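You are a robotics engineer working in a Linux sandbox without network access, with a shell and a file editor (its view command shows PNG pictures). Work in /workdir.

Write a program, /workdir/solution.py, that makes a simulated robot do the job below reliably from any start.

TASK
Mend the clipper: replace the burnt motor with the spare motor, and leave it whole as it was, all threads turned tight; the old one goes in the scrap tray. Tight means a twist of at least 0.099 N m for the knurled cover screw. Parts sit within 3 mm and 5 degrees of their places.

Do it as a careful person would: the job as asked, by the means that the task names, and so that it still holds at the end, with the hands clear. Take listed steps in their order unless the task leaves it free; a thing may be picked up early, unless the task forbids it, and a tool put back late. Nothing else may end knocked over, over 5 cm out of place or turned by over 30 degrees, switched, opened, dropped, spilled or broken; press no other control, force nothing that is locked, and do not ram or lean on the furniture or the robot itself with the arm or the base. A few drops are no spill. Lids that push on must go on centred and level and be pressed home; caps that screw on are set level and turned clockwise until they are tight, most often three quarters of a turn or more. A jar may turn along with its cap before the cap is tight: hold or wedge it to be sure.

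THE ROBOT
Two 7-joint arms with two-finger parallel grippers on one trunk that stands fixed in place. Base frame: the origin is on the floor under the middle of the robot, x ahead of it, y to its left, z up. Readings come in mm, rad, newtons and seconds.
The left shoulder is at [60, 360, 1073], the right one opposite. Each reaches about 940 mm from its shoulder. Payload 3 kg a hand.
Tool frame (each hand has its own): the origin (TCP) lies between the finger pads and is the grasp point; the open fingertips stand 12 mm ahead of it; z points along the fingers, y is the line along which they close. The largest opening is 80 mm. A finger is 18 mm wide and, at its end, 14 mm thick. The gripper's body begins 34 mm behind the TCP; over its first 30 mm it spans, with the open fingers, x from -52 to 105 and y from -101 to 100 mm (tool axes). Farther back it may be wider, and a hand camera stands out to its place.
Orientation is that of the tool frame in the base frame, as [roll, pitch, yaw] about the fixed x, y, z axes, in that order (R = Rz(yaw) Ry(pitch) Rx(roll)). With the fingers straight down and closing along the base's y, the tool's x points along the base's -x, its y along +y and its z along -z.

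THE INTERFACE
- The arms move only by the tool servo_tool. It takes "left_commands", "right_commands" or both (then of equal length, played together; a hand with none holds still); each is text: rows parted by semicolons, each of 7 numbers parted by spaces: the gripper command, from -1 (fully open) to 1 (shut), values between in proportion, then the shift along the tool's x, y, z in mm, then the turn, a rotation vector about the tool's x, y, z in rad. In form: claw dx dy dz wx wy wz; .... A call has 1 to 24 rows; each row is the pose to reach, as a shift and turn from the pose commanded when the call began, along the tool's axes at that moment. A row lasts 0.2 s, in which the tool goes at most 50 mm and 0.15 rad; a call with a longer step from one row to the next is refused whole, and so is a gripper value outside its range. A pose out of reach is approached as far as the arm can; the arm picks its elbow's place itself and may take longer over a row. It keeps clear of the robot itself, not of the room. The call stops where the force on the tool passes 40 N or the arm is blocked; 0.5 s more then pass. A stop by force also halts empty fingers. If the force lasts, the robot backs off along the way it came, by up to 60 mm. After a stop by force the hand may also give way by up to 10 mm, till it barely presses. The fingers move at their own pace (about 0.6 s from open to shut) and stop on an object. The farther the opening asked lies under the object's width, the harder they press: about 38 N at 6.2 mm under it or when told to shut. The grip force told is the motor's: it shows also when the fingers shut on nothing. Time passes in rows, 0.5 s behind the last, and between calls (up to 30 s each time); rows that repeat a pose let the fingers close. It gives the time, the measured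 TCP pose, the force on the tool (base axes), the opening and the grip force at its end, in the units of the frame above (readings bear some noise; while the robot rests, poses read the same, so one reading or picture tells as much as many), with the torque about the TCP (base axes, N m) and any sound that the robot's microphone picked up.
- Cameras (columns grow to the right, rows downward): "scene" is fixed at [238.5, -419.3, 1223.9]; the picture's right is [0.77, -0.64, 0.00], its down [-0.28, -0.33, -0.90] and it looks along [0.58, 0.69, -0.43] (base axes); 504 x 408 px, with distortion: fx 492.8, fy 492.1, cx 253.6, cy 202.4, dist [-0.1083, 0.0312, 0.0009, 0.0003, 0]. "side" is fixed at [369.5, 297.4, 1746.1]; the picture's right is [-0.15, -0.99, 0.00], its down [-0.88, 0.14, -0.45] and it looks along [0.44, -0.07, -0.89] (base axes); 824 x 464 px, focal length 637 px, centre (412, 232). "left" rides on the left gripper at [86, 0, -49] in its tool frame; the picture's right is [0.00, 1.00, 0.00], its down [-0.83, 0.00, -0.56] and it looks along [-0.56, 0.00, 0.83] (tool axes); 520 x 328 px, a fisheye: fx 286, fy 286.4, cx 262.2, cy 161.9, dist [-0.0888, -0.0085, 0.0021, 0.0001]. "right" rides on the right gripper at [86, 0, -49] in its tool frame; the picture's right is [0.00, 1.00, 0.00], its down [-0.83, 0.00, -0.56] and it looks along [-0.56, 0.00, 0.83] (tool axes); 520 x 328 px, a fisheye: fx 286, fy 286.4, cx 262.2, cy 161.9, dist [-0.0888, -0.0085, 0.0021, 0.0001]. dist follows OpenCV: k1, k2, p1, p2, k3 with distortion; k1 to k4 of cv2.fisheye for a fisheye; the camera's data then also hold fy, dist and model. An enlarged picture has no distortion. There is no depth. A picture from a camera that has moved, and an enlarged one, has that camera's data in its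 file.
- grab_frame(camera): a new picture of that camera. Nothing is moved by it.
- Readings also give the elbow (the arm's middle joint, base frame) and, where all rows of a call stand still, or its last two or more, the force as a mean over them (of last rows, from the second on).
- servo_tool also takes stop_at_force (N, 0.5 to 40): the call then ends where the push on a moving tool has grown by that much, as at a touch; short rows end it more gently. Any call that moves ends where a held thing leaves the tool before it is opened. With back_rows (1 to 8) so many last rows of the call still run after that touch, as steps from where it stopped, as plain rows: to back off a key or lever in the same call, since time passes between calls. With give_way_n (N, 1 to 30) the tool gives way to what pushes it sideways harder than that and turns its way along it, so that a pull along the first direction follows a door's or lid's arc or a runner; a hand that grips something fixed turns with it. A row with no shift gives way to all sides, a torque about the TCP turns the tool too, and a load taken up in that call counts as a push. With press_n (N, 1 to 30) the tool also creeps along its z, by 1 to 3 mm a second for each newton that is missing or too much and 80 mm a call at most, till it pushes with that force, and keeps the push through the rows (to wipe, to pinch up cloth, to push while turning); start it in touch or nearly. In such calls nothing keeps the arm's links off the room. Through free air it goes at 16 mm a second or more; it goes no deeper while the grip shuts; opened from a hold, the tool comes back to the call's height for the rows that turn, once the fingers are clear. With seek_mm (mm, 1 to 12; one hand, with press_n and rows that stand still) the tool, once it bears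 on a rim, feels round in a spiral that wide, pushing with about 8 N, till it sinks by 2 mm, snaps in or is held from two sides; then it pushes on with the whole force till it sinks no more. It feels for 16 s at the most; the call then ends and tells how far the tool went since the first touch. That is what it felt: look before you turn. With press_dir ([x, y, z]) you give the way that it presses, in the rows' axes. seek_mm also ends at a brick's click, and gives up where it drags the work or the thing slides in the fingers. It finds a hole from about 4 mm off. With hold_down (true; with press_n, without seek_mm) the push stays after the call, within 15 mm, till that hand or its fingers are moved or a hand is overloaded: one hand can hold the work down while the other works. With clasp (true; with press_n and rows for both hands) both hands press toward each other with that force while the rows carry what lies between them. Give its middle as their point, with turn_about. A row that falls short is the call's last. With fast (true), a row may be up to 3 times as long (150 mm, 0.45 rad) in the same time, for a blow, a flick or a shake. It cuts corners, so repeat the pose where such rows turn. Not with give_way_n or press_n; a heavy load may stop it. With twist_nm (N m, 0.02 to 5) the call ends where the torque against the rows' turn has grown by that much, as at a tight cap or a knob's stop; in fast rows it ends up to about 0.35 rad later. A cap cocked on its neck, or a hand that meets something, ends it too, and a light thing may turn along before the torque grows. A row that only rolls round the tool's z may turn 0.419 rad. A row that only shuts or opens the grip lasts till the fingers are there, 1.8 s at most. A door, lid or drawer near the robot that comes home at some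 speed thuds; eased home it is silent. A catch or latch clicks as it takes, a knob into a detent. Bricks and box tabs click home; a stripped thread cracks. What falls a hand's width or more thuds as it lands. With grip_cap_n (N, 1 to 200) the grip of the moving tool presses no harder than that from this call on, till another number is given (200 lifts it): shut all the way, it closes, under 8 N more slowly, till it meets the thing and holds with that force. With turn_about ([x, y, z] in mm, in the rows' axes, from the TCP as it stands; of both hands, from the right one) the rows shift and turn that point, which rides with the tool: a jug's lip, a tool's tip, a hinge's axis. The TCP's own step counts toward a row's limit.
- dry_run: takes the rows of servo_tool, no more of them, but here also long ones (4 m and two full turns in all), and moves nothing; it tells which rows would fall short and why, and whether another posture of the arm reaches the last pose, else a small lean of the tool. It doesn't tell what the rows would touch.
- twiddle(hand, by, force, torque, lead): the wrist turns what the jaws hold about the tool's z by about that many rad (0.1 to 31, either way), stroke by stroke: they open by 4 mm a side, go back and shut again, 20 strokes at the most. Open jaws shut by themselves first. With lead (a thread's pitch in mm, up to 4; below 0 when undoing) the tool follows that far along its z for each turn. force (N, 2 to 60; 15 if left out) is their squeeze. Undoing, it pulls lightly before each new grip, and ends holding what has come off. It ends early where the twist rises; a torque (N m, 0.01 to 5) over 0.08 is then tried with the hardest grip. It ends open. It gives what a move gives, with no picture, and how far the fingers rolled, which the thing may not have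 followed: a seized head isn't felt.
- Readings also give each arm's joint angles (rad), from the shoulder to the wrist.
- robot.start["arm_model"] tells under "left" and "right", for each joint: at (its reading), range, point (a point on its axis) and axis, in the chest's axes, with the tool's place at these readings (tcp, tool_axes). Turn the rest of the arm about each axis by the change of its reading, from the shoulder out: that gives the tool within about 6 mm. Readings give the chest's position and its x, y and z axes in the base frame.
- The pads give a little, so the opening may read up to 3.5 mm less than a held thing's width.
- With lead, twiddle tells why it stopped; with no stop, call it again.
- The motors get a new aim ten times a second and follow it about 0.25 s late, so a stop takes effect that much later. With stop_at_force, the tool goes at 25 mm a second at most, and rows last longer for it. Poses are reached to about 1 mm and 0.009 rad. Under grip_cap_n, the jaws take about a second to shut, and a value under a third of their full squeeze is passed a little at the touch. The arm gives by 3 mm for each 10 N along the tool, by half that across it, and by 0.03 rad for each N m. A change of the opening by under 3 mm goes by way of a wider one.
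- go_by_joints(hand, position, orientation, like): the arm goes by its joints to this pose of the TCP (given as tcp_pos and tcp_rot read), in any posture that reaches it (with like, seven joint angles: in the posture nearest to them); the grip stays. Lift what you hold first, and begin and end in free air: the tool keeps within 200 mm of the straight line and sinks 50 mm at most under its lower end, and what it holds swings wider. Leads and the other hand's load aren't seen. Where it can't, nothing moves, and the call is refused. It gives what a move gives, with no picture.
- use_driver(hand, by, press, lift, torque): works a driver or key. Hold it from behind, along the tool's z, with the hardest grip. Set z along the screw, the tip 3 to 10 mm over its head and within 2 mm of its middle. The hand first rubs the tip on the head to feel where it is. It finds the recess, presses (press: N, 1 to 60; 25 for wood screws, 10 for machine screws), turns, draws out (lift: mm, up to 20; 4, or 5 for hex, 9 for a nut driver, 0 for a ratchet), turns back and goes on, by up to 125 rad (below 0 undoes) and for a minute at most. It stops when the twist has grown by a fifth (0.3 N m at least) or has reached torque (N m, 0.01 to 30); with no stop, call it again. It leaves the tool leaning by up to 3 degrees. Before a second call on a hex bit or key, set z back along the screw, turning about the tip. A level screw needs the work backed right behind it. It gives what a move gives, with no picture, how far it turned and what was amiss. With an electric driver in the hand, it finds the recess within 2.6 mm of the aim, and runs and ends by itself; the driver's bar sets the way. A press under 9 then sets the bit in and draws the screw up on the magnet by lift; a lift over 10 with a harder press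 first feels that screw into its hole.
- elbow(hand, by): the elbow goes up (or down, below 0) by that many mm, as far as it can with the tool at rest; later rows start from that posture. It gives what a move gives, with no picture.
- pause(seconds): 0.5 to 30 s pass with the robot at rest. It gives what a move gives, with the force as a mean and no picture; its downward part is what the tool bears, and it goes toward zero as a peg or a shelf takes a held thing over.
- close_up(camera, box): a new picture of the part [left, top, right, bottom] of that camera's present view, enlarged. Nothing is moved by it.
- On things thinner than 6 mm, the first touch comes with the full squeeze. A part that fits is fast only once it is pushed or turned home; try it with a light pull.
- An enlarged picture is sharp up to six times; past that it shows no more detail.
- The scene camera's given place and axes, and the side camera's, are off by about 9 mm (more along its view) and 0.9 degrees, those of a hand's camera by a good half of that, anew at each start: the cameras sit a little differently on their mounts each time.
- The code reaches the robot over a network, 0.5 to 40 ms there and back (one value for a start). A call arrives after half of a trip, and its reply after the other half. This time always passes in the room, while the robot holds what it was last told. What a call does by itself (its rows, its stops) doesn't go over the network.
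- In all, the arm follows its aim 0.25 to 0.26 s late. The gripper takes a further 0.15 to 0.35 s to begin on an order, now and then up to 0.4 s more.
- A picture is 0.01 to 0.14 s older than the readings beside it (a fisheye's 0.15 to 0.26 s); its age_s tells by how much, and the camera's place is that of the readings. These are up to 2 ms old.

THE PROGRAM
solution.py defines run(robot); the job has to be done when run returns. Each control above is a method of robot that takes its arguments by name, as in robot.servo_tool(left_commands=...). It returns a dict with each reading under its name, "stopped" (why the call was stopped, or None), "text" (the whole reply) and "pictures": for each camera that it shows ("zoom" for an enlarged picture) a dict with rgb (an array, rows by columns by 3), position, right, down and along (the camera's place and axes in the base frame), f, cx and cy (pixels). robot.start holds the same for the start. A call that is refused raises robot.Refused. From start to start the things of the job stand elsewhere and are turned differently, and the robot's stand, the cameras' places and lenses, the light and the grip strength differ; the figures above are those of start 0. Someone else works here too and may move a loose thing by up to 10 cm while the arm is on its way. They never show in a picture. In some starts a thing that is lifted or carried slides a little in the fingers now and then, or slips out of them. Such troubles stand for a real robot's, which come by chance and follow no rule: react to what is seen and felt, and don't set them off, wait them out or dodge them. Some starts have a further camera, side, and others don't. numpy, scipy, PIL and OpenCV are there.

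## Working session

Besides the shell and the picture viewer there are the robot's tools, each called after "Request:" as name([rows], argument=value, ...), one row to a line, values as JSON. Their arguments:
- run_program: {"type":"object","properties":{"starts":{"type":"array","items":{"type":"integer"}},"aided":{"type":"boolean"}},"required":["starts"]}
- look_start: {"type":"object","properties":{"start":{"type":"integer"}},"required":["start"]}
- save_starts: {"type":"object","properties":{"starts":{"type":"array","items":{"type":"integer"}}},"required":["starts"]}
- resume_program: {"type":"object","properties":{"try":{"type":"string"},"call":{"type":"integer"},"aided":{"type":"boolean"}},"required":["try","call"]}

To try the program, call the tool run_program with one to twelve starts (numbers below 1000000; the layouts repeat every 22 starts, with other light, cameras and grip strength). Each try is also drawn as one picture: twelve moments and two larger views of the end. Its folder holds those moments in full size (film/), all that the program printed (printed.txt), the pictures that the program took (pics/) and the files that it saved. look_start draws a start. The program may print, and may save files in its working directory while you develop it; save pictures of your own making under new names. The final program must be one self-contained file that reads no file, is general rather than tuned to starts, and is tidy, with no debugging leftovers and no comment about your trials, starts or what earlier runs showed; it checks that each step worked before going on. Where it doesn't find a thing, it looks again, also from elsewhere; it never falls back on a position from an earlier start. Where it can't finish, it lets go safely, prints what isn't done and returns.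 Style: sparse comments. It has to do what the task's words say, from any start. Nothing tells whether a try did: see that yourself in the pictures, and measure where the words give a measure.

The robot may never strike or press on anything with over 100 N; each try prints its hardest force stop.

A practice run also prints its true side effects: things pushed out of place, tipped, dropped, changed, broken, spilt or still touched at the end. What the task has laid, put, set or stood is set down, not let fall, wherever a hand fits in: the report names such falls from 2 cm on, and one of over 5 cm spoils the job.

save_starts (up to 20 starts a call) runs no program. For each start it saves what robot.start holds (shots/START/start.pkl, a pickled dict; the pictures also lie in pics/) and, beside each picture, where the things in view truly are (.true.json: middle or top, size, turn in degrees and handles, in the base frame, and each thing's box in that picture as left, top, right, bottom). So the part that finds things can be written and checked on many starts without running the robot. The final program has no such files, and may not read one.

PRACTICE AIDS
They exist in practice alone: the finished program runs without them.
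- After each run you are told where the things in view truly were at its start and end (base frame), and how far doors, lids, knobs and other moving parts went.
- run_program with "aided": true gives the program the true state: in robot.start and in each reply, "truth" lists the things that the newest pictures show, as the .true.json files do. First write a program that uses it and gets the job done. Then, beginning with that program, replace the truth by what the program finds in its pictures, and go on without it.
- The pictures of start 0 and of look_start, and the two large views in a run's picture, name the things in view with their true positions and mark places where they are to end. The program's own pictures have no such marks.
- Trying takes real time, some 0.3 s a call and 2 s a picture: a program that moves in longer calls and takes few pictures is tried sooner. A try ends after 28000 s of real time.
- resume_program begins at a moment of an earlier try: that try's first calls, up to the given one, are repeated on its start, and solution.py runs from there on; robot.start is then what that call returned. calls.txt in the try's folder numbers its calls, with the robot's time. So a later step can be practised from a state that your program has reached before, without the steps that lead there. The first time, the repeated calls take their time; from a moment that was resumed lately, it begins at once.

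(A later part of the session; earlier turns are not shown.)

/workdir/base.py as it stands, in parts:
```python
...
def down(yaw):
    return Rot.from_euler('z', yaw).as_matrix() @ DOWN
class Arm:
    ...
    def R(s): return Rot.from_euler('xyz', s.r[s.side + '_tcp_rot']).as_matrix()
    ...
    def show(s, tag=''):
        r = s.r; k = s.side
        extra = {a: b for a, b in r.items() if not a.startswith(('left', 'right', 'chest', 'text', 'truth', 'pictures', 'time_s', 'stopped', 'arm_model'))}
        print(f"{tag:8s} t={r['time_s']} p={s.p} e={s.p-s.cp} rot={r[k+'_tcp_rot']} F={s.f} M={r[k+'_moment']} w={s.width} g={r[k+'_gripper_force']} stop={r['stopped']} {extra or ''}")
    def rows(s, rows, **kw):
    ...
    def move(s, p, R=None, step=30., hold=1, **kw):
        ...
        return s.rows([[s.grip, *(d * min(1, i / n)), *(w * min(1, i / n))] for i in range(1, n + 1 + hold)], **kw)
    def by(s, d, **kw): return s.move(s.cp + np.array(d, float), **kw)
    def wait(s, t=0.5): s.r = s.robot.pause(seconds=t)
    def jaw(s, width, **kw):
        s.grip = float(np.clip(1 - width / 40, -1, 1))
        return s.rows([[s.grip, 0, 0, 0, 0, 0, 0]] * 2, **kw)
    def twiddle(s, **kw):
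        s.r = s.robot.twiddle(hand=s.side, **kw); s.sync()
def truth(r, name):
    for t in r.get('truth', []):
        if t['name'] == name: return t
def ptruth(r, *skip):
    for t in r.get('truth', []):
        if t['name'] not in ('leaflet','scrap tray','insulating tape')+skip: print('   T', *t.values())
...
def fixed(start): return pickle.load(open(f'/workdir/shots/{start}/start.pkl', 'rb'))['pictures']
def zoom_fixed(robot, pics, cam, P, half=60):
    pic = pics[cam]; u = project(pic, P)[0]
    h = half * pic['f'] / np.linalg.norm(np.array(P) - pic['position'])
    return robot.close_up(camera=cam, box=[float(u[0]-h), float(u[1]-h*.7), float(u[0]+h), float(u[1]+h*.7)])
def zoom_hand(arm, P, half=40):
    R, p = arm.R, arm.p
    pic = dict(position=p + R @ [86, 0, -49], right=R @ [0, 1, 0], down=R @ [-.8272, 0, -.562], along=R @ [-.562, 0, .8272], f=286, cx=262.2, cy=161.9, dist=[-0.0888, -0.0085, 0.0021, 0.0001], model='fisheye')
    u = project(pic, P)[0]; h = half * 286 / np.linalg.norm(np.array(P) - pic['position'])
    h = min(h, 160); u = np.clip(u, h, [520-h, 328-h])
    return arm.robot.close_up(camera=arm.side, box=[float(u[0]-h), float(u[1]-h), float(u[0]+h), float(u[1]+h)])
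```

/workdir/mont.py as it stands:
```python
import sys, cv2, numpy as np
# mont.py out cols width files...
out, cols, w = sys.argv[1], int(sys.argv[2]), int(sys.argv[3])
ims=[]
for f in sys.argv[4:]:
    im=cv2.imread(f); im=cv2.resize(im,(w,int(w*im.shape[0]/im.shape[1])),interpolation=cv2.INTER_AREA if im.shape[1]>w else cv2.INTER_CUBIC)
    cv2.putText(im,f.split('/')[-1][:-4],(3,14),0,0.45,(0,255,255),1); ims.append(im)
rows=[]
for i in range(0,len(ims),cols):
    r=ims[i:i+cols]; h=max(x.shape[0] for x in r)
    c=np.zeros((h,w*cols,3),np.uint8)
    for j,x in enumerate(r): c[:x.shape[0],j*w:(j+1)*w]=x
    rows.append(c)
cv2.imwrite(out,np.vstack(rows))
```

```bash
cd /workdir; python3 - <<'EOF'
s=open('base.py').read()
s=s.replace("""    def by(s, d, **kw)""","""    def fine(s, p, R=None, tol=0.45, tries=6, **kw):
        p = np.array(p, float); R = s.cR if R is None else R
        s.move(p + np.clip(s.cp - s.p, -3, 3) * 0.5, R, **kw)
        for i in range(tries):
            e = p - s.p; w = Rot.from_matrix(R @ s.R.T).as_rotvec()
            if np.hypot(*e[:2]) < tol and abs(e[2]) < 2 * tol and np.linalg.norm(w) < 0.006: break
            g = 1 if np.linalg.norm(e) > 1.5 else 0.7
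            s.move(s.cp + g * e, Rot.from_rotvec(0.7 * w).as_matrix() @ s.cR, hold=0)
    def by(s, d, **kw)""")
open('base.py','w').write(s)
EOF
cat > solution.py <<'EOF'
import sys, os
sys.path.insert(0, '/workdir')
from base import *
def run(robot):
    L = Arm(robot, 'left'); pics = fixed(0)
    c = np.array(truth(robot.start, 'knurled cover screw')['centre'])
    L.move([c[0]-100, c[1], 950])
    L.grip = 0.25
    L.fine([c[0], c[1], 830], down(np.pi/2)); L.show()
    L.fine([c[0], c[1], 805], step=8); L.show()
    zoom_fixed(robot, pics, 'scene', c, 50)
    zoom_hand(L, c+[0,0,10], 30)
    L.twiddle(by=-6.28, lead=-0.8, force=25, torque=0.4); L.show('tw'); print(L.r['text'][-600:])
    r = zoom_fixed(robot, pics, 'scene', c, 50); ptruth(r)
    zoom_hand(L, c+[0,0,10], 30)
EOF
```

```text
(no output)
```

Request:
run_program(starts=[0], aided=true)

```text
start 0: the program ran to its end; ended at 46 s after 15 calls; force stops 0; side effects: none; picture: runs/006_start0/film.png
truly, at the start (base frame, mm): spare motor middle [762.0, -89.0, 752.0], turned 55.0 degrees; clipper cover middle [790.0, 220.0, 778.0], turned -90.0 degrees; knurled cover screw middle [790.0, 234.0, 790.0], turned -90.0 degrees; scrap tray top [876.0, 8.0, 746.0], turned 37.0 degrees; hair clipper body middle [790.0, 205.0, 768.0], turned -90.0 degrees
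truly, at the end (base frame, mm): spare motor middle [762.0, -89.0, 752.0], turned 55.0 degrees; clipper cover middle [791.0, 220.0, 778.0], turned -90.0 degrees; knurled cover screw middle [791.0, 234.0, 791.0], turned -91.0 degrees; scrap tray top [876.0, 8.0, 746.0], turned 37.0 degrees; hair clipper body middle [791.0, 205.0, 768.0], turned -90.0 degrees; scrap tray middle [876.0, 8.0, 753.0], turned 37.0 degrees; leaflet middle [943.0, 512.0, 875.0], turned -90.0 degrees
         t=6.5 p=[790.1 234.4 830.6] e=[-0.77  0.36 -0.34] rot=[3.138, 0.002, -1.573] F=[0.3 0.5 0.2] M=[-0.01, 0.01, 0.0] w=29.6 g=0.1 stop=None 
         t=12.4 p=[789.7 234.1 804.9] e=[-0.6  -0.31  0.3 ] rot=[3.138, 0.003, -1.573] F=[-0.5  0.9  0.8] M=[0.02, 0.0, -0.02] w=29.6 g=0.1 stop=None 
tw       t=46.4 p=[790.5 233.5 805.8] e=[0. 0. 0.] rot=[3.138, 0.011, -1.571] F=[-0.3 -0.1  0.5] M=[-0.01, 0.02, 0.02] w=24.8 g=0.1 stop=None {'fingers rolled': -6.283, 'strokes': 3}
left_gripper_force: 0.1
left_joint angles: [0.328, 0.96, -0.213, 1.304, 0.211, 0.906, 1.642]
left_elbow: [354.8, 279.7, 1192.0]
right_tcp_pos: [522.8, -114.2, 1068.6]
right_tcp_rot: [-3.141, 0.0, 3.141]
right_ft_force: [0.4, 0.3, -0.1]
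right_mean force: [0.13, -0.11, -0.1]
right_moment: [0.03, -0.01, -0.04]
right_gripper_width: 80.0
right_gripper_force: 0.1
right_joint angles: [0.387, -0.066, 0.099, 2.155, 0.007, 1.054, 0.483]
right_elbow: [112.4, -331.3, 1394.8]
chest position: [0.0, 0.0, 1073.0]
chest axes: [[1.0, 0.0, 0.0], [0.0, 1.0, 0.0], [0.0, 0.0, 1.0]]
fingers rolled: -6.283
strokes: 3
   T spare motor [762.0, -89.0, 752.0] [56.0, 27.0, 20.0] 55.0 0 [742.0, 762.0]
   T clipper cover [791.0, 220.0, 778.0] [170.0, 46.0, 30.0] -90.0 0 [763.0, 792.0]
   T knurled cover screw [791.0, 234.0, 791.0] [16.0, 16.0, 21.0] -91.0 0 [781.0, 802.0]
   T hair clipper body [791.0, 205.0, 768.0] [199.0, 46.0, 36.0] -90.0 0 [750.0, 786.0]
```

```bash
cd /workdir; cat runs/006_start0/calls.txt | tr '\n' ';'; python3 mont.py v/a.png 2 520 $(ls runs/006_start0/pics/*.png | grep -v 000_ | tail -4)
```

```text
1 2.4 s servo_tool;2 5.7 s servo_tool;3 6.5 s servo_tool;4 8.0 s servo_tool;5 8.7 s servo_tool;6 9.4 s servo_tool;7 10.2 s servo_tool;8 10.9 s servo_tool;9 11.6 s servo_tool;10 12.4 s servo_tool;11 12.5 s close_up;12 12.5 s close_up;13 46.4 s twiddle;14 46.4 s close_up;15 46.4 s close_up;
```

View /workdir/v/a.png

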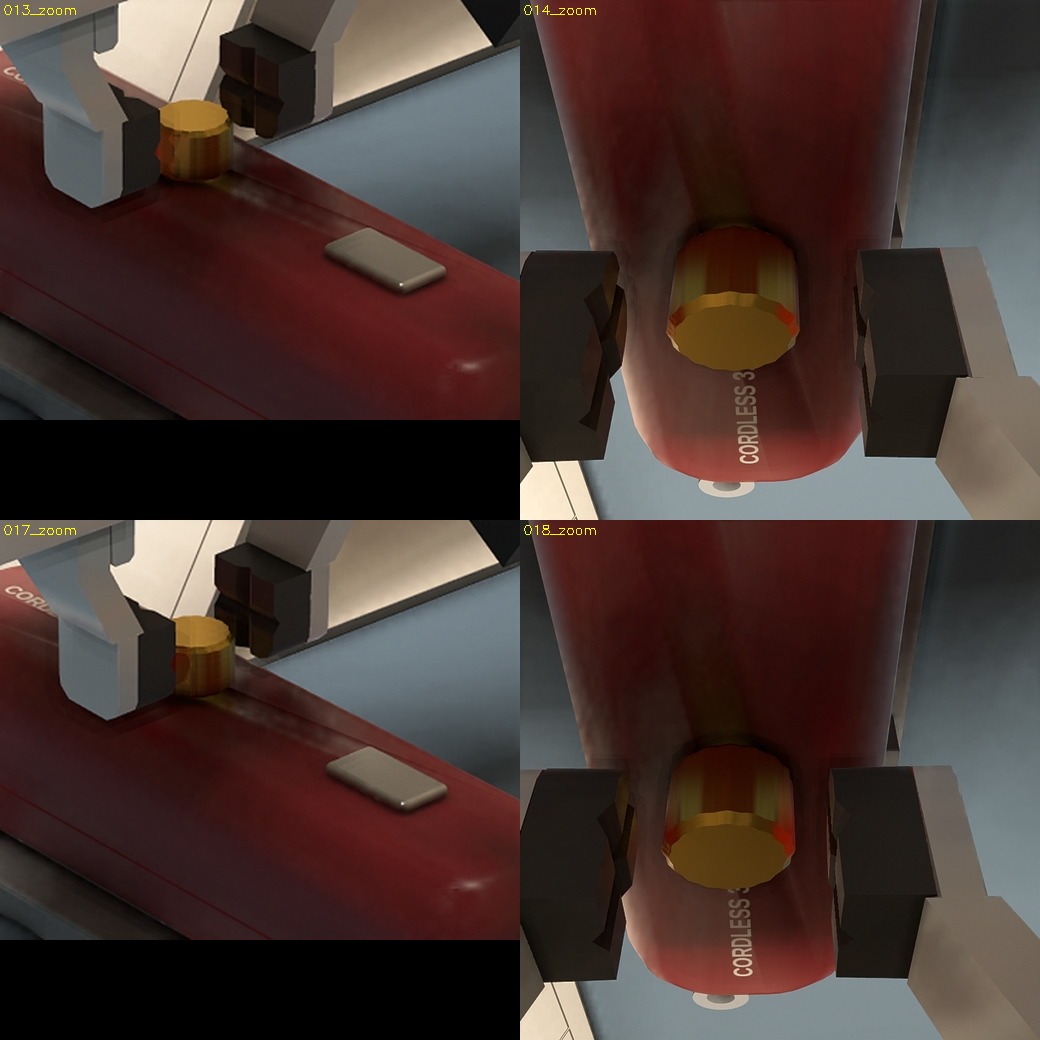

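```bash
cd /workdir; cat > solution.py <<'EOF'
import sys, os
sys.path.insert(0, '/workdir')
from base import *
def run(robot):
    L = Arm(robot, 'left'); pics = fixed(0)
    c = np.array([790,234,790.])
    t=time.time()
    L.twiddle(by=-31, lead=-0.8, force=25); L.show('tw'); print(time.time()-t)
    r = zoom_fixed(robot, pics, 'scene', c, 50); ptruth(r, 'spare motor')
    zoom_hand(L, c+[0,0,15], 30)
    if L.r['left_gripper_force'] < 3:
        L.twiddle(by=-31, lead=-0.8, force=25); L.show('tw')
        r = zoom_fixed(robot, pics, 'scene', c, 50); ptruth(r, 'spare motor')
        zoom_hand(L, c+[0,0,15], 30)
EOF
```

```text
(no output)
```

Request:
resume_program(try="runs/006_start0", call=13, aided=true)

```text
start 0: the program ran to its end; ended at 195 s after 6 calls; force stops 0; side effects: clipper screw is still touched; picture: runs/007_start0/film.png
truly, at the start (base frame, mm): spare motor middle [762.0, -89.0, 752.0], turned 55.0 degrees; clipper cover middle [790.0, 220.0, 778.0], turned -90.0 degrees; knurled cover screw middle [790.0, 234.0, 790.0], turned -90.0 degrees; scrap tray top [876.0, 8.0, 746.0], turned 37.0 degrees; hair clipper body middle [790.0, 205.0, 768.0], turned -90.0 degrees
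truly, at the end (base frame, mm): spare motor middle [762.0, -89.0, 752.0], turned 55.0 degrees; clipper cover middle [789.0, 220.0, 778.0], turned -90.0 degrees; knurled cover screw middle [789.0, 233.0, 799.0], turned -84.0 degrees; scrap tray top [876.0, 8.0, 746.0], turned 37.0 degrees; hair clipper body middle [790.0, 206.0, 768.0], turned -90.0 degrees; scrap tray middle [876.0, 8.0, 753.0], turned 37.0 degrees; leaflet middle [943.0, 512.0, 875.0], turned -90.0 degrees
tw       t=122.1 p=[790.2 233.5 811.3] e=[0. 0. 0.] rot=[3.141, -0.007, -1.396] F=[-0.2 -0.8  0.7] M=[0.01, -0.01, 0.01] w=24.7 g=0.1 stop=None {'fingers rolled': -15.882, 'strokes': 6}
111.34141230583191
   T clipper cover [790.0, 220.0, 778.0] [170.0, 46.0, 30.0] -90.0 0 [763.0, 792.0]
   T knurled cover screw [790.0, 234.0, 793.0] [16.0, 16.0, 21.0] 99.0 0 [782.0, 803.0]
   T hair clipper body [790.0, 206.0, 768.0] [199.0, 46.0, 36.0] -90.0 0 [750.0, 786.0]
tw       t=195.3 p=[789.  233.6 819.1] e=[0. 0. 0.] rot=[-3.133, -0.009, -1.395] F=[ 0.2 -0.3 -0.6] M=[0.02, 0.0, 0.01] w=14.6 g=20.0 stop=it has come off its thread and is still held {'fingers rolled': -15.708, 'strokes': 6}
   T clipper cover [789.0, 220.0, 778.0] [170.0, 46.0, 30.0] -90.0 0 [763.0, 792.0]
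   T knurled cover screw [789.0, 233.0, 799.0] [16.0, 16.0, 21.0] -84.0 0 [788.0, 810.0]
   T hair clipper body [790.0, 206.0, 768.0] [199.0, 46.0, 36.0] -90.0 0 [750.0, 786.0]
```

```bash
cd /workdir
cat > /tmp/t.py <<'EOF'
import json, numpy as np
def hit(f,u,z):
    c=json.load(open(f)); d=np.array(c['along'])+np.array(c['right'])*(u[0]-c['cx'])/c['f']+np.array(c['down'])*(u[1]-c['cy'])/c['f']
    p=np.array(c['position']); return p+d*(z-p[2])/d[2]
f='runs/002_start0/pics/009_zoom.json'
print(hit(f,(213,116),801), hit(f,(55,90),758), hit(f,(55,115),745))
f='runs/003_start0/pics/007_zoom.json'
print(hit(f,(255,257),801), hit(f,(252.5,302),758), hit(f,(252.5,298),745))
EOF
python3 /tmp/t.py; cat runs/007_start0/calls.txt | tr '\n' ';'; python3 mont.py v/a.png 3 400 runs/002_start0/pics/007_zoom.png $(ls runs/007_start0/pics/*.png | grep -v 000_ | tail -2)
```

```text
[791.1433488  256.31535017 801.        ] [801.22345789 406.94819841 758.        ] [797.94090863 403.2057546  745.        ]
[796.64479485 230.90279345 801.        ] [806.84761978 379.77164033 758.        ] [807.55636048 382.32498988 745.        ]
1 2.4 s servo_tool;2 5.7 s servo_tool;3 6.4 s servo_tool;4 8.0 s servo_tool;5 8.7 s servo_tool;6 9.4 s servo_tool;7 10.2 s servo_tool;8 10.9 s servo_tool;9 11.6 s servo_tool;10 12.3 s servo_tool;11 12.4 s close_up;12 12.5 s close_up;13 46.9 s twiddle;14 122.1 s twiddle;15 122.2 s close_up;16 122.2 s close_up;17 195.3 s twiddle;18 195.3 s close_up;19 195.4 s close_up;
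```

View /workdir/v/a.png

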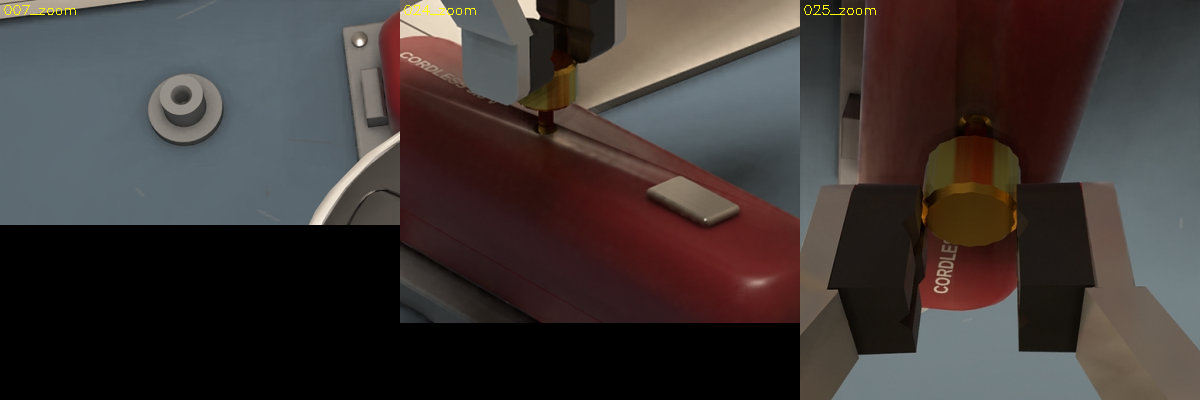

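```bash
cd /workdir; cat >> base.py <<'EOF'
def look(arm, P, yaw, dist=130, half=45, tilt=0., box=None):
    """put the hand camera so that P is on its axis at dist"""
    R = down(yaw) @ Rot.from_euler('y', tilt).as_matrix()
    p = np.array(P, float) - R @ (np.array([86, 0, -49]) + dist * np.array([-.562, 0, .8272]))
    arm.move(p, R, hold=2)
    if arm.r['stopped']: arm.show('look!')
    r = zoom_hand(arm, P, half)
    save_pose(arm)
    return r
N = [0]
def save_pose(arm):
    print('pose', N[0], list(arm.p), arm.r[arm.side + '_tcp_rot']); N[0] += 1
EOF
cat > solution.py <<'EOF'
import sys, os
sys.path.insert(0, '/workdir')
from base import *
def run(robot):
    L = Arm(robot, 'left'); pics = fixed(0)
    L.grip = 1
    L.by([0,0,25], step=8); L.show('up')
    zoom_hand(L, L.p+[0,0,-18], 25)
    S = np.array([800, 384, 758.])
    L.move([790, 234, 850], down(0))
    L.fine([800, 384, 815], down(0)); L.show('over')
    zoom_hand(L, S+[0,0,20], 40)
    zoom_fixed(robot, pics, 'scene', S+[0,0,20], 50)
    L.fine([800, 384, 795]); L.show('over')
    zoom_fixed(robot, pics, 'scene', S+[0,0,10], 40)
    L.move([800, 384, 765], step=3, stop_at_force=4); L.show('down')
    r = zoom_hand(L, S+[0,0,10], 30); ptruth(r, 'spare motor')
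    zoom_fixed(robot, pics, 'scene', S+[0,0,10], 40)
EOF
```

```text
(no output)
```

Request:
resume_program(try="runs/007_start0", call=17, aided=true)

```text
start 0: the program ran to its end; ended at 200 s after 17 calls; force stops 0; side effects: none; picture: runs/008_start0/film.png
truly, at the start (base frame, mm): spare motor middle [762.0, -89.0, 752.0], turned 55.0 degrees; clipper cover middle [790.0, 220.0, 778.0], turned -90.0 degrees; knurled cover screw middle [790.0, 234.0, 790.0], turned -90.0 degrees; scrap tray top [876.0, 8.0, 746.0], turned 37.0 degrees; hair clipper body middle [790.0, 205.0, 768.0], turned -90.0 degrees
truly, at the end (base frame, mm): spare motor middle [762.0, -89.0, 752.0], turned 55.0 degrees; clipper cover middle [790.0, 220.0, 778.0], turned -90.0 degrees; knurled cover screw middle [790.0, 233.0, 794.0], turned 95.0 degrees; scrap tray top [876.0, 8.0, 746.0], turned 37.0 degrees; hair clipper body middle [790.0, 205.0, 768.0], turned -90.0 degrees; leaflet middle [943.0, 512.0, 875.0], turned -90.0 degrees; scrap tray middle [876.0, 8.0, 753.0], turned 37.0 degrees
up       t=186.0 p=[789.3 232.5 836.1] e=[-0.2 -1.1 -0.6] rot=[-3.141, -0.016, -1.384] F=[0.4 0.2 0.2] M=[-0.01, -0.03, 0.03] w=0.0 g=26.1 stop=None 
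over     t=196.2 p=[799.9 384.4 814.7] e=[-0.78 -0.3   0.16] rot=[-3.141, 0.0, 3.136] F=[ 0.5  1.  -0.1] M=[0.03, -0.02, -0.03] w=0.0 g=26.6 stop=None 
over     t=197.1 p=[800.  383.7 794.5] e=[-0.39 -0.45 -0.42] rot=[-3.141, 0.0, 3.136] F=[ 0.5 -0.5  0.8] M=[0.02, 0.01, -0.01] w=0.0 g=25.8 stop=None 
down     t=199.7 p=[799.4 384.7 770.4] e=[0. 0. 0.] rot=[-3.141, 0.0, 3.136] F=[-0.2  0.9  0.6] M=[0.02, 0.05, 0.02] w=0.0 g=26.2 stop=stopped in row 10 (left hand): the force on the tool changed by as much as was asked; the commanded pose now lies on the row's line, as far along as the tool got 
   T clipper cover [790.0, 220.0, 778.0] [170.0, 46.0, 30.0] -90.0 0 [763.0, 792.0]
   T knurled cover screw [790.0, 233.0, 794.0] [16.0, 16.0, 21.0] 95.0 0 [784.0, 805.0]
   T hair clipper body [790.0, 205.0, 768.0] [199.0, 46.0, 36.0] -90.0 0 [750.0, 786.0]
```

```bash
cd /workdir; cat > solution.py <<'EOF'
import sys, os
sys.path.insert(0, '/workdir')
from base import *
def run(robot):
    L = Arm(robot, 'left'); pics = fixed(0)
    c = np.array(truth(robot.start, 'knurled cover screw')['centre'])
    A, B = np.radians([-20, 100])
    L.grip = 0.3
    L.move([c[0], c[1], 840], down(A))
    L.fine([c[0], c[1], 804.5], down(A), step=12); L.show()
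    z = 804.5; lead = 0.7
    def roll(yaw, z):
        w = Rot.from_matrix(L.cR.T @ down(yaw)).as_rotvec()[2]; n = int(np.ceil(abs(w) / 0.41))
        L.rows([[L.grip, 0, 0, 0, 0, 0, w * i / n] for i in range(1, n + 1)])
    t0 = time.time()
    for k in range(24):
        L.grip = 1; L.rows([[1,0,0,0,0,0,0]]); L.show('shut')
        roll(B, z); z += lead / 3; L.show('turn')
        if k >= 10:
            p0 = L.p; L.by([0,0,3], hold=1); L.show('pull')
            if L.f[2] > -3 and L.p[2] - p0[2] > 2: print('off after', k + 1); break
            L.by([0,0,-3], hold=0)
        else: L.by([0,0,lead/3], hold=0)
        L.grip = 0.4; L.rows([[L.grip,0,0,0,0,0,0]])
        if k >= 10: L.by([0,0,lead/3], hold=0)
        roll(A, z)
    print(time.time() - t0)
    L.by([0,0,25], step=8); L.show('up')
    r = zoom_hand(L, L.p+[0,0,-12], 25); ptruth(r, 'spare motor')
    S = np.array([800, 384, 758.])
    L.move([790, 234, 850], down(0))
    L.fine([800, 384, 815], down(0)); L.show('over')
    zoom_hand(L, S+[0,0,20], 40)
    L.fine([800, 384, 790]); L.show('over')
    zoom_fixed(robot, pics, 'scene', S+[0,0,10], 40)
    L.move([800, 384, 765], step=3, stop_at_force=4); L.show('down')
    r = zoom_hand(L, S+[0,0,10], 30); ptruth(r, 'spare motor')
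    zoom_fixed(robot, pics, 'scene', S+[0,0,10], 40)
EOF
```

```text
(no output)
```

Request:
run_program(starts=[0], aided=true)

```text
start 0: the program ran to its end; ended at 106 s after 90 calls; force stops 4, the hardest at 50 N; side effects: clipper body was pushed out of place; clipper cover is still touched; clipper screw is still touched; picture: runs/009_start0/film.png
truly, at the start (base frame, mm): spare motor middle [762.0, -89.0, 752.0], turned 55.0 degrees; clipper cover middle [790.0, 220.0, 778.0], turned -90.0 degrees; knurled cover screw middle [790.0, 234.0, 790.0], turned -90.0 degrees; scrap tray top [876.0, 8.0, 746.0], turned 37.0 degrees; hair clipper body middle [790.0, 205.0, 768.0], turned -90.0 degrees
truly, at the end (base frame, mm): spare motor middle [762.0, -89.0, 752.0], turned 55.0 degrees; clipper cover middle [798.0, 396.0, 786.0], turned 127.0 degrees; knurled cover screw middle [806.0, 385.0, 801.0], turned 169.0 degrees; scrap tray top [876.0, 8.0, 746.0], turned 37.0 degrees; hair clipper body middle [789.0, 407.0, 776.0], turned 127.0 degrees; leaflet middle [948.0, 513.0, 875.0], turned -89.0 degrees; scrap tray middle [876.0, 8.0, 753.0], turned 37.0 degrees
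1 -0.1] M=[0.04, 0.03, -0.06] w=14.9 g=38.3 stop=None 
shut     t=76.0 p=[790.9 233.3 806. ] e=[ 0.33 -0.3  -0.77] rot=[-3.14, 0.004, 2.796] F=[-0.6  0.8  0.9] M=[-0.01, -0.02, 0.01] w=14.8 g=37.7 stop=None 
turn     t=77.7 p=[790.4 233.4 806.1] e=[-0.17 -0.2  -0.67] rot=[-3.14, 0.004, -1.395] F=[-0.1  0.7  0.1] M=[0.07, -0.01, -0.01] w=14.8 g=37.9 stop=None 
pull     t=78.6 p=[791.1 233.2 807.5] e=[ 0.53 -0.4  -2.27] rot=[3.136, 0.003, -1.398] F=[-2.4 -0.2 -2.5] M=[0.06, 0.16, 0.0] w=14.8 g=37.7 stop=None 
shut     t=84.7 p=[790.9 233.3 806.2] e=[ 0.33 -0.3  -0.81] rot=[3.138, 0.0, 2.791] F=[-0.5  0.1 -1.2] M=[0.01, 0.03, 0.01] w=14.7 g=38.0 stop=None 
turn     t=86.4 p=[790.7 233.5 806.5] e=[ 0.13 -0.1  -0.51] rot=[3.138, 0.0, -1.389] F=[-1.6  1.4 -0.8] M=[0.05, 0.05, 0.04] w=14.7 g=37.8 stop=None 
pull     t=87.3 p=[790.5 233.4 808.7] e=[-0.07 -0.2  -1.31] rot=[3.14, 0.0, -1.394] F=[ 0.   0.2 -1.2] M=[0.06, 0.01, -0.02] w=14.7 g=38.1 stop=None 
off after 12
128.73623991012573
up       t=88.9 p=[789.8 233.9 835. ] e=[-0.77  0.3  -0.01] rot=[3.14, 0.0, -1.394] F=[-0.3 -0.6 -2.6] M=[0.05, 0.0, 0.01] w=14.7 g=38.2 stop=None 
   T clipper cover [790.0, 220.0, 806.0] [170.0, 46.0, 30.0] -90.0 0 [791.0, 821.0]
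   T knurled cover screw [790.0, 233.0, 822.0] [16.0, 16.0, 21.0] -86.0 0 [811.0, 832.0]
   T hair clipper body [790.0, 205.0, 797.0] [199.0, 46.0, 36.0] -90.0 0 [778.0, 815.0]
over     t=99.0 p=[799.9 383.5 814.7] e=[ 0.43  0.34 -0.57] rot=[-3.142, 0.0, -3.136] F=[ 0.6  0.2 -2.2] M=[-0.04, 0.0, 0.02] w=14.7 g=38.0 stop=None 
over     t=104.8 p=[807.4 384.8 810.3] e=[0. 0. 0.] rot=[3.142, 0.029, -3.137] F=[-1.   0.   6.9] M=[-0.08, 0.09, 0.0] w=14.8 g=38.4 stop=stopped in row 1 (left hand): the force on the tool passed its limit at 47 N (the readings are from after the stop); the commanded pose is now the measured one {'stops so far': '4, the hardest at 50 N'}
down     t=105.8 p=[807.4 384.7 810.3] e=[0. 0. 0.] rot=[3.142, 0.029, -3.137] F=[ 0.  -0.6  3.5] M=[-0.03, 0.01, -0.02] w=14.8 g=37.9 stop=stopped in row 2 (left hand): the force on the tool changed by as much as was asked; the commanded pose now lies on the row's line, as far along as the tool got {'stops so far': '4, the hardest at 50 N'}
   T clipper cover [798.0, 396.0, 786.0] [170.0, 46.0, 30.0] 127.0 0 [771.0, 801.0]
   T knurled cover screw [806.0, 385.0, 801.0] [16.0, 16.0, 21.0] 169.0 0 [791.0, 812.0]
   T hair clipper body [789.0, 407.0, 776.0] [199.0, 46.0, 36.0] 127.0 0 [758.0, 795.0]
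```

```bash
cd /workdir
cat > solution.py <<'EOF'
import sys, os
sys.path.insert(0, '/workdir')
from base import *
def run(robot):
    L = Arm(robot, 'left'); pics = fixed(0)
    c = np.array(truth(robot.start, 'knurled cover screw')['centre'])
    A, B = np.radians([-20, 100])
    L.grip = 0.3
    L.move([c[0], c[1], 840], down(A))
    L.fine([c[0], c[1], 804.5], down(A), step=12); L.show()
    L.wait(1); print(L.r['left_mean force'])
    lead = 0.7; w = -(B - A); t0 = time.time(); n = 5
    for k in range(19):
        dz = -lead / 3
        rows = [[1,0,0,0,0,0,0]] + [[1,0,0,dz*i/n,0,0,w*i/n] for i in range(1,n+1)]
        if k < 18: rows += [[.4,0,0,dz,0,0,w]] + [[.4,0,0,dz,0,0,w*(1-i/n)] for i in range(1,n+1)]
        L.rows(rows)
        if k % 3 == 0: L.show('stroke')
    L.grip = 1
    print(time.time() - t0)
    L.by([0,0,4], hold=4); L.show('pull'); print(L.r['left_mean force'])
    if L.r['left_mean force'][2] < -1.2: return
    L.by([0,0,25], step=8); L.show('up')
    r = zoom_hand(L, L.p+[0,0,-12], 25); ptruth(r, 'spare motor')
    S = np.array([800, 384, 758.])
    L.move([790, 234, 850], down(0))
    L.fine([800, 384, 815], down(0)); L.show('over')
    zoom_hand(L, S+[0,0,20], 40)
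    L.fine([800, 384, 790]); L.show('over')
    zoom_fixed(robot, pics, 'scene', S+[0,0,10], 40)
    L.move([800, 384, 765], step=3, stop_at_force=4); L.show('down')
    r = zoom_hand(L, S+[0,0,10], 30); ptruth(r, 'spare motor')
    zoom_fixed(robot, pics, 'scene', S+[0,0,10], 40)
EOF
```

```text
(no output)
```

Request:
run_program(starts=[0], aided=true)

```text
start 0: the program ran to its end; ended at 92 s after 40 calls; force stops 0; side effects: clipper screw is still touched; picture: runs/010_start0/film.png
truly, at the start (base frame, mm): spare motor middle [762.0, -89.0, 752.0], turned 55.0 degrees; clipper cover middle [790.0, 220.0, 778.0], turned -90.0 degrees; knurled cover screw middle [790.0, 234.0, 790.0], turned -90.0 degrees; scrap tray top [876.0, 8.0, 746.0], turned 37.0 degrees; hair clipper body middle [790.0, 205.0, 768.0], turned -90.0 degrees
truly, at the end (base frame, mm): spare motor middle [762.0, -89.0, 752.0], turned 55.0 degrees; clipper cover middle [790.0, 220.0, 778.0], turned -90.0 degrees; knurled cover screw middle [801.0, 384.0, 768.0], turned -67.0 degrees; scrap tray top [876.0, 8.0, 746.0], turned 37.0 degrees; hair clipper body middle [790.0, 206.0, 768.0], turned -90.0 degrees; leaflet middle [943.0, 512.0, 875.0], turned -90.0 degrees; scrap tray middle [876.0, 8.0, 753.0], turned 37.0 degrees
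=[791.5 233.7 805.3] e=[ 0.35 -0.52 -0.28] rot=[3.138, 0.0, 2.786] F=[ 0.2  1.1 -1. ] M=[0.02, -0.01, -0.03] w=23.6 g=0.1 stop=None 
stroke   t=22.0 p=[791.3 234.  805.8] e=[ 0.15 -0.22 -0.48] rot=[3.14, 0.004, 2.789] F=[ 0.4  0.8 -0.6] M=[-0.01, 0.03, 0.0] w=24.2 g=0.1 stop=None 
stroke   t=33.2 p=[791.5 233.8 807.2] e=[ 0.35 -0.42  0.22] rot=[3.14, -0.005, 2.785] F=[ 0.6 -0.2 -0.9] M=[0.03, -0.01, 0.0] w=23.6 g=0.1 stop=None 
stroke   t=44.4 p=[790.9 234.1 807.7] e=[-0.25 -0.12  0.02] rot=[3.138, -0.003, 2.788] F=[-0.5 -0.5  0. ] M=[0.0, 0.01, 0.02] w=23.4 g=0.0 stop=None 
stroke   t=55.2 p=[791.7 234.  807.9] e=[ 0.54 -0.22 -0.48] rot=[3.138, -0.002, 2.784] F=[-0.1  0.1 -0.2] M=[0.0, -0.03, 0.01] w=23.8 g=0.1 stop=None 
stroke   t=66.4 p=[791.  234.3 808. ] e=[-0.16  0.08 -1.08] rot=[-3.14, -0.003, 2.784] F=[-0.6 -0.5 -1. ] M=[0.01, -0.04, 0.03] w=23.6 g=0.1 stop=None 
stroke   t=76.0 p=[790.3 234.  809.1] e=[-0.86 -0.22 -0.68] rot=[3.14, 0.005, -1.398] F=[0.6 0.5 0.1] M=[0.02, 0.0, 0.05] w=14.8 g=38.6 stop=None 
113.99612927436829
pull     t=77.5 p=[791.  233.6 812.8] e=[-0.16 -0.62 -0.98] rot=[3.138, 0.003, -1.396] F=[ 0.6 -0.3 -0.4] M=[0.05, 0.0, -0.06] w=14.8 g=38.6 stop=None 
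[0.06, 0.22, -0.12]
up       t=79.0 p=[790.2 234.2 837.8] e=[-0.96 -0.02 -0.98] rot=[3.138, 0.003, -1.396] F=[0.3 0.5 0.3] M=[-0.02, -0.02, 0.02] w=14.8 g=37.9 stop=None 
   T clipper cover [790.0, 220.0, 778.0] [170.0, 46.0, 30.0] -90.0 0 [763.0, 792.0]
   T knurled cover screw [790.0, 235.0, 823.0] [16.0, 16.0, 21.0] 33.0 0 [813.0, 834.0]
   T hair clipper body [790.0, 206.0, 768.0] [199.0, 46.0, 36.0] -90.0 0 [750.0, 786.0]
over     t=86.9 p=[799.9 383.8 814.9] e=[ 0.44 -0.35 -0.61] rot=[3.141, 0.001, 3.141] F=[-0.3  1.1 -0.6] M=[0.02, -0.01, 0.0] w=14.8 g=38.0 stop=None 
over     t=90.2 p=[800.  384.1 789.6] e=[-0.22 -0.68 -1.11] rot=[3.141, -0.003, -3.142] F=[ 0.  -0.7 -0.3] M=[-0.03, 0.0, -0.01] w=14.8 g=38.1 stop=None 
down     t=91.8 p=[800.1 383.9 782.8] e=[0. 0. 0.] rot=[3.141, -0.002, -3.142] F=[ 0.4 -0.4  0. ] M=[0.0, 0.04, -0.01] w=14.8 g=37.5 stop=stopped in row 5 (left hand): the force on the tool changed by as much as was asked; the commanded pose now lies on the row's line, as far along as the tool got 
   T clipper cover [790.0, 220.0, 778.0] [170.0, 46.0, 30.0] -90.0 0 [763.0, 792.0]
   T knurled cover screw [801.0, 384.0, 768.0] [16.0, 16.0, 21.0] -67.0 0 [758.0, 779.0]
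   T hair clipper body [790.0, 206.0, 768.0] [199.0, 46.0, 36.0] -90.0 0 [750.0, 786.0]
```

```bash
cd /workdir; tail -12 runs/010_start0/calls.txt | tr '\n' ';'; python3 mont.py v/a.png 3 400 $(ls runs/010_start0/pics/*.png | grep -v 000_ | tail -5)
```

```text
29 85.4 s servo_tool;30 86.2 s servo_tool;31 86.9 s servo_tool;32 86.9 s close_up;33 87.9 s servo_tool;34 88.6 s servo_tool;35 89.3 s servo_tool;36 90.2 s servo_tool;37 90.3 s close_up;38 91.8 s servo_tool;39 91.9 s close_up;40 91.9 s close_up;
```

View /workdir/v/a.png

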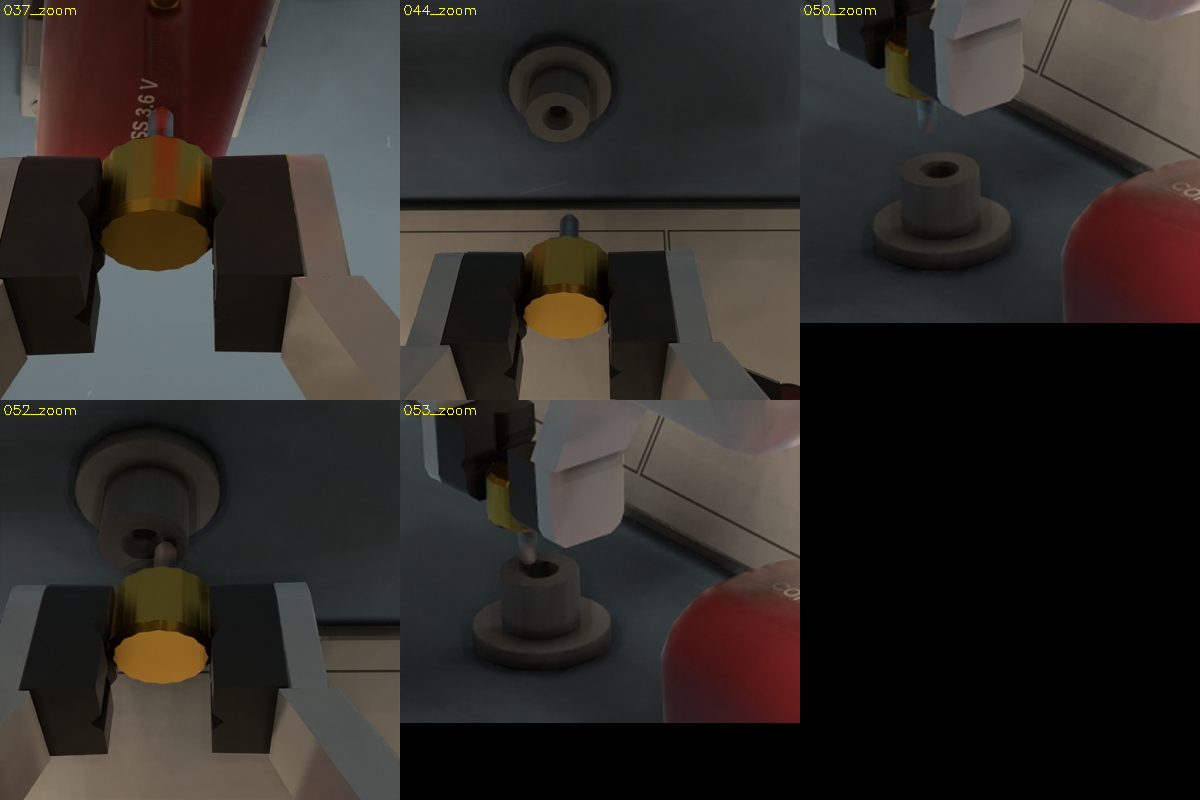

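```bash
cd /workdir; cat > solution.py <<'EOF'
import sys, os
sys.path.insert(0, '/workdir')
from base import *
def run(robot):
    L = Arm(robot, 'left'); pics = fixed(0)
    L.grip = 1
    L.by([0,0,3])
    L.fine([799.7, 380, 786], down(0)); L.show('over')
    L.move([799.7, 380, 765], step=3, stop_at_force=4); L.show('down')
    L.jaw(30); L.by([0,0,30]); 
    r = zoom_hand(L, [800,380,765], 30); ptruth(r, 'spare motor'); save_pose(L)
    L.move([790, 234, 860], down(0))
    L.grip = -1
    Y = np.pi/2
    look(L, [790,220,780], 0, 230, 130)
    look(L, [790,220,780], Y, 230, 130)
    L.fine([790, 220, 830], down(Y)); L.jaw(62)
    L.fine([790, 220, 781], step=10); L.show('at cover')
    L.jaw(0); L.show('shut')
    zoom_hand(L, L.p+[0,0,-5], 60); save_pose(L)
    L.by([0,0,5], step=2, hold=4); L.show('pull'); print(L.r['left_mean force'])
    if L.r['left_mean force'][2] < -1.5: return
    L.by([0,0,45], step=10, hold=3); L.show('up'); print(L.r['left_mean force'])
    r = zoom_hand(L, L.p+[0,0,-5], 60); save_pose(L); ptruth(r, 'spare motor')
    L.move([690, 260, 830]); L.move([690, 260, 768]); 
    L.move([690, 260, 750], step=3, stop_at_force=4); L.show('down')
    L.jaw(80); L.by([0,0,70])
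    r = look(L, [790,195,765], Y, 150, 70); ptruth(r, 'spare motor')
    for yaw in (Y, 0, -Y):
        look(L, [790,185,765], yaw, 160, 45)
    look(L, [790,185,765], -Y, 160, 45, tilt=0.4)
    look(L, [790,185,765], -Y/2, 160, 45)
    look(L, [790,185,765], Y/2, 160, 45)
    look(L, [790,185,765], Y, 160, 45, tilt=0.4)
    zoom_fixed(robot, pics, 'scene', [790,185,765], 55)
    zoom_fixed(robot, pics, 'side', [790,185,765], 55)
EOF
```

```text
(no output)
```

Request:
resume_program(try="runs/010_start0", call=38, aided=true)

```text
start 0: the program ran to its end; ended at 148 s after 50 calls; force stops 0; side effects: none; picture: runs/011_start0/film.png
truly, at the start (base frame, mm): spare motor middle [762.0, -89.0, 752.0], turned 55.0 degrees; clipper cover middle [790.0, 220.0, 778.0], turned -90.0 degrees; knurled cover screw middle [790.0, 234.0, 790.0], turned -90.0 degrees; scrap tray top [876.0, 8.0, 746.0], turned 37.0 degrees; hair clipper body middle [790.0, 205.0, 768.0], turned -90.0 degrees
truly, at the end (base frame, mm): spare motor middle [762.0, -89.0, 752.0], turned 55.0 degrees; drive yoke middle [791.0, 172.0, 766.0], turned -90.0 degrees; clipper cover middle [690.0, 259.0, 757.0], turned -90.0 degrees; motor clamp middle [791.0, 205.0, 770.0], turned -90.0 degrees; knurled cover screw middle [800.0, 380.0, 758.0], turned -64.0 degrees; burnt motor middle [791.0, 196.0, 764.0], turned -90.0 degrees; scrap tray top [876.0, 8.0, 746.0], turned 37.0 degrees; hair clipper body middle [791.0, 205.0, 768.0], turned -90.0 degrees; scrap tray middle [876.0, 8.0, 753.0], turned 37.0 degrees; leaflet middle [943.0, 512.0, 875.0], turned -90.0 degrees
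F=[-0.1 -0.7  0.4] M=[-0.01, 0.02, 0.0] w=61.4 g=0.0 stop=None 
shut     t=116.3 p=[790.4 220.1 781.3] e=[0.29 0.06 0.19] rot=[3.142, -0.002, -1.574] F=[-0.6  0.2  0. ] M=[0.04, -0.02, 0.02] w=45.3 g=38.1 stop=None 
pose 3 [np.float64(790.4), np.float64(220.1), np.float64(781.3)] [3.142, -0.002, -1.574]
pull     t=118.3 p=[791.5 220.8 786.9] e=[1.39 0.76 0.79] rot=[3.142, -0.002, -1.574] F=[ 0.3 -0.3 -0.3] M=[0.0, -0.03, 0.03] w=45.3 g=38.2 stop=None 
[-0.21, 0.06, -0.44]
up       t=120.4 p=[790.7 221.1 830.3] e=[ 0.59  1.06 -0.81] rot=[3.142, -0.002, -1.574] F=[0.7 0.1 0.1] M=[0.04, -0.06, 0.0] w=45.3 g=38.4 stop=None 
[0.05, 0.47, -0.21]
pose 4 [np.float64(790.7), np.float64(221.1), np.float64(830.3)] [3.142, -0.002, -1.574]
   T clipper cover [790.0, 221.0, 827.0] [170.0, 46.0, 30.0] -90.0 0 [812.0, 841.0]
   T knurled cover screw [800.0, 380.0, 758.0] [16.0, 16.0, 21.0] -64.0 0 [748.0, 769.0]
   T hair clipper body [791.0, 205.0, 768.0] [199.0, 46.0, 36.0] -90.0 0 [750.0, 786.0]
down     t=124.8 p=[690.6 259.6 760.6] e=[0. 0. 0.] rot=[3.142, -0.002, -1.574] F=[0.6 1.  0.2] M=[0.03, 0.01, 0.0] w=45.3 g=38.1 stop=stopped in row 5 (left hand): the force on the tool changed by as much as was asked; the commanded pose now lies on the row's line, as far along as the tool got 
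pose 5 [np.float64(789.2), np.float64(200.0), np.float64(841.5)] [3.142, -0.002, -1.574]
   T drive yoke [791.0, 172.0, 766.0] [12.0, 26.0, 24.0] -90.0 0 [754.0, 778.0]
   T clipper cover [690.0, 259.0, 757.0] [170.0, 46.0, 30.0] -90.0 0 [742.0, 771.0]
   T motor clamp [791.0, 205.0, 770.0] [14.0, 35.0, 32.0] -90.0 0 [754.0, 786.0]
   T knurled cover screw [800.0, 380.0, 758.0] [16.0, 16.0, 21.0] -64.0 0 [748.0, 769.0]
   T burnt motor [791.0, 196.0, 764.0] [56.0, 27.0, 20.0] -90.0 0 [754.0, 774.0]
   T hair clipper body [791.0, 205.0, 768.0] [199.0, 46.0, 36.0] -90.0 0 [750.0, 786.0]
pose 6 [np.float64(789.4), np.float64(183.6), np.float64(850.4)] [-3.14, 0.0, -1.566]
pose 7 [np.float64(785.2), np.float64(185.4), np.float64(848.5)] [3.138, 0.002, -3.136]
pose 8 [np.float64(790.1), np.float64(190.0), np.float64(848.5)] [3.139, -0.005, 1.574]
pose 9 [np.float64(789.4), np.float64(156.7), np.float64(843.4)] [3.14, -0.405, 1.571]
pose 10 [np.float64(784.9), np.float64(188.4), np.float64(847.5)] [3.141, 0.0, 2.36]
pose 11 [np.float64(787.5), np.float64(182.7), np.float64(849.5)] [-3.139, 0.002, -2.358]
pose 12 [np.float64(789.3), np.float64(214.4), np.float64(843.2)] [-3.141, -0.4, -1.571]
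```

```bash
cd /workdir; tail -3 runs/011_start0/calls.txt | tr '\n' ';'; ls runs/011_start0/pics/*.png | tail -16 | xargs -n1 basename | tr '\n' ' '; python3 mont.py v/a.png 3 520 $(ls runs/011_start0/pics/*.png | tail -10 | head -9)
```

```text
86 147.8 s close_up;87 147.8 s close_up;88 147.9 s close_up;065_zoom.png 069_zoom.png 071_zoom.png 081_zoom.png 084_zoom.png 092_zoom.png 095_zoom.png 097_zoom.png 100_zoom.png 102_zoom.png 104_zoom.png 107_zoom.png 109_zoom.png 110_zoom.png 111_zoom.png 
```

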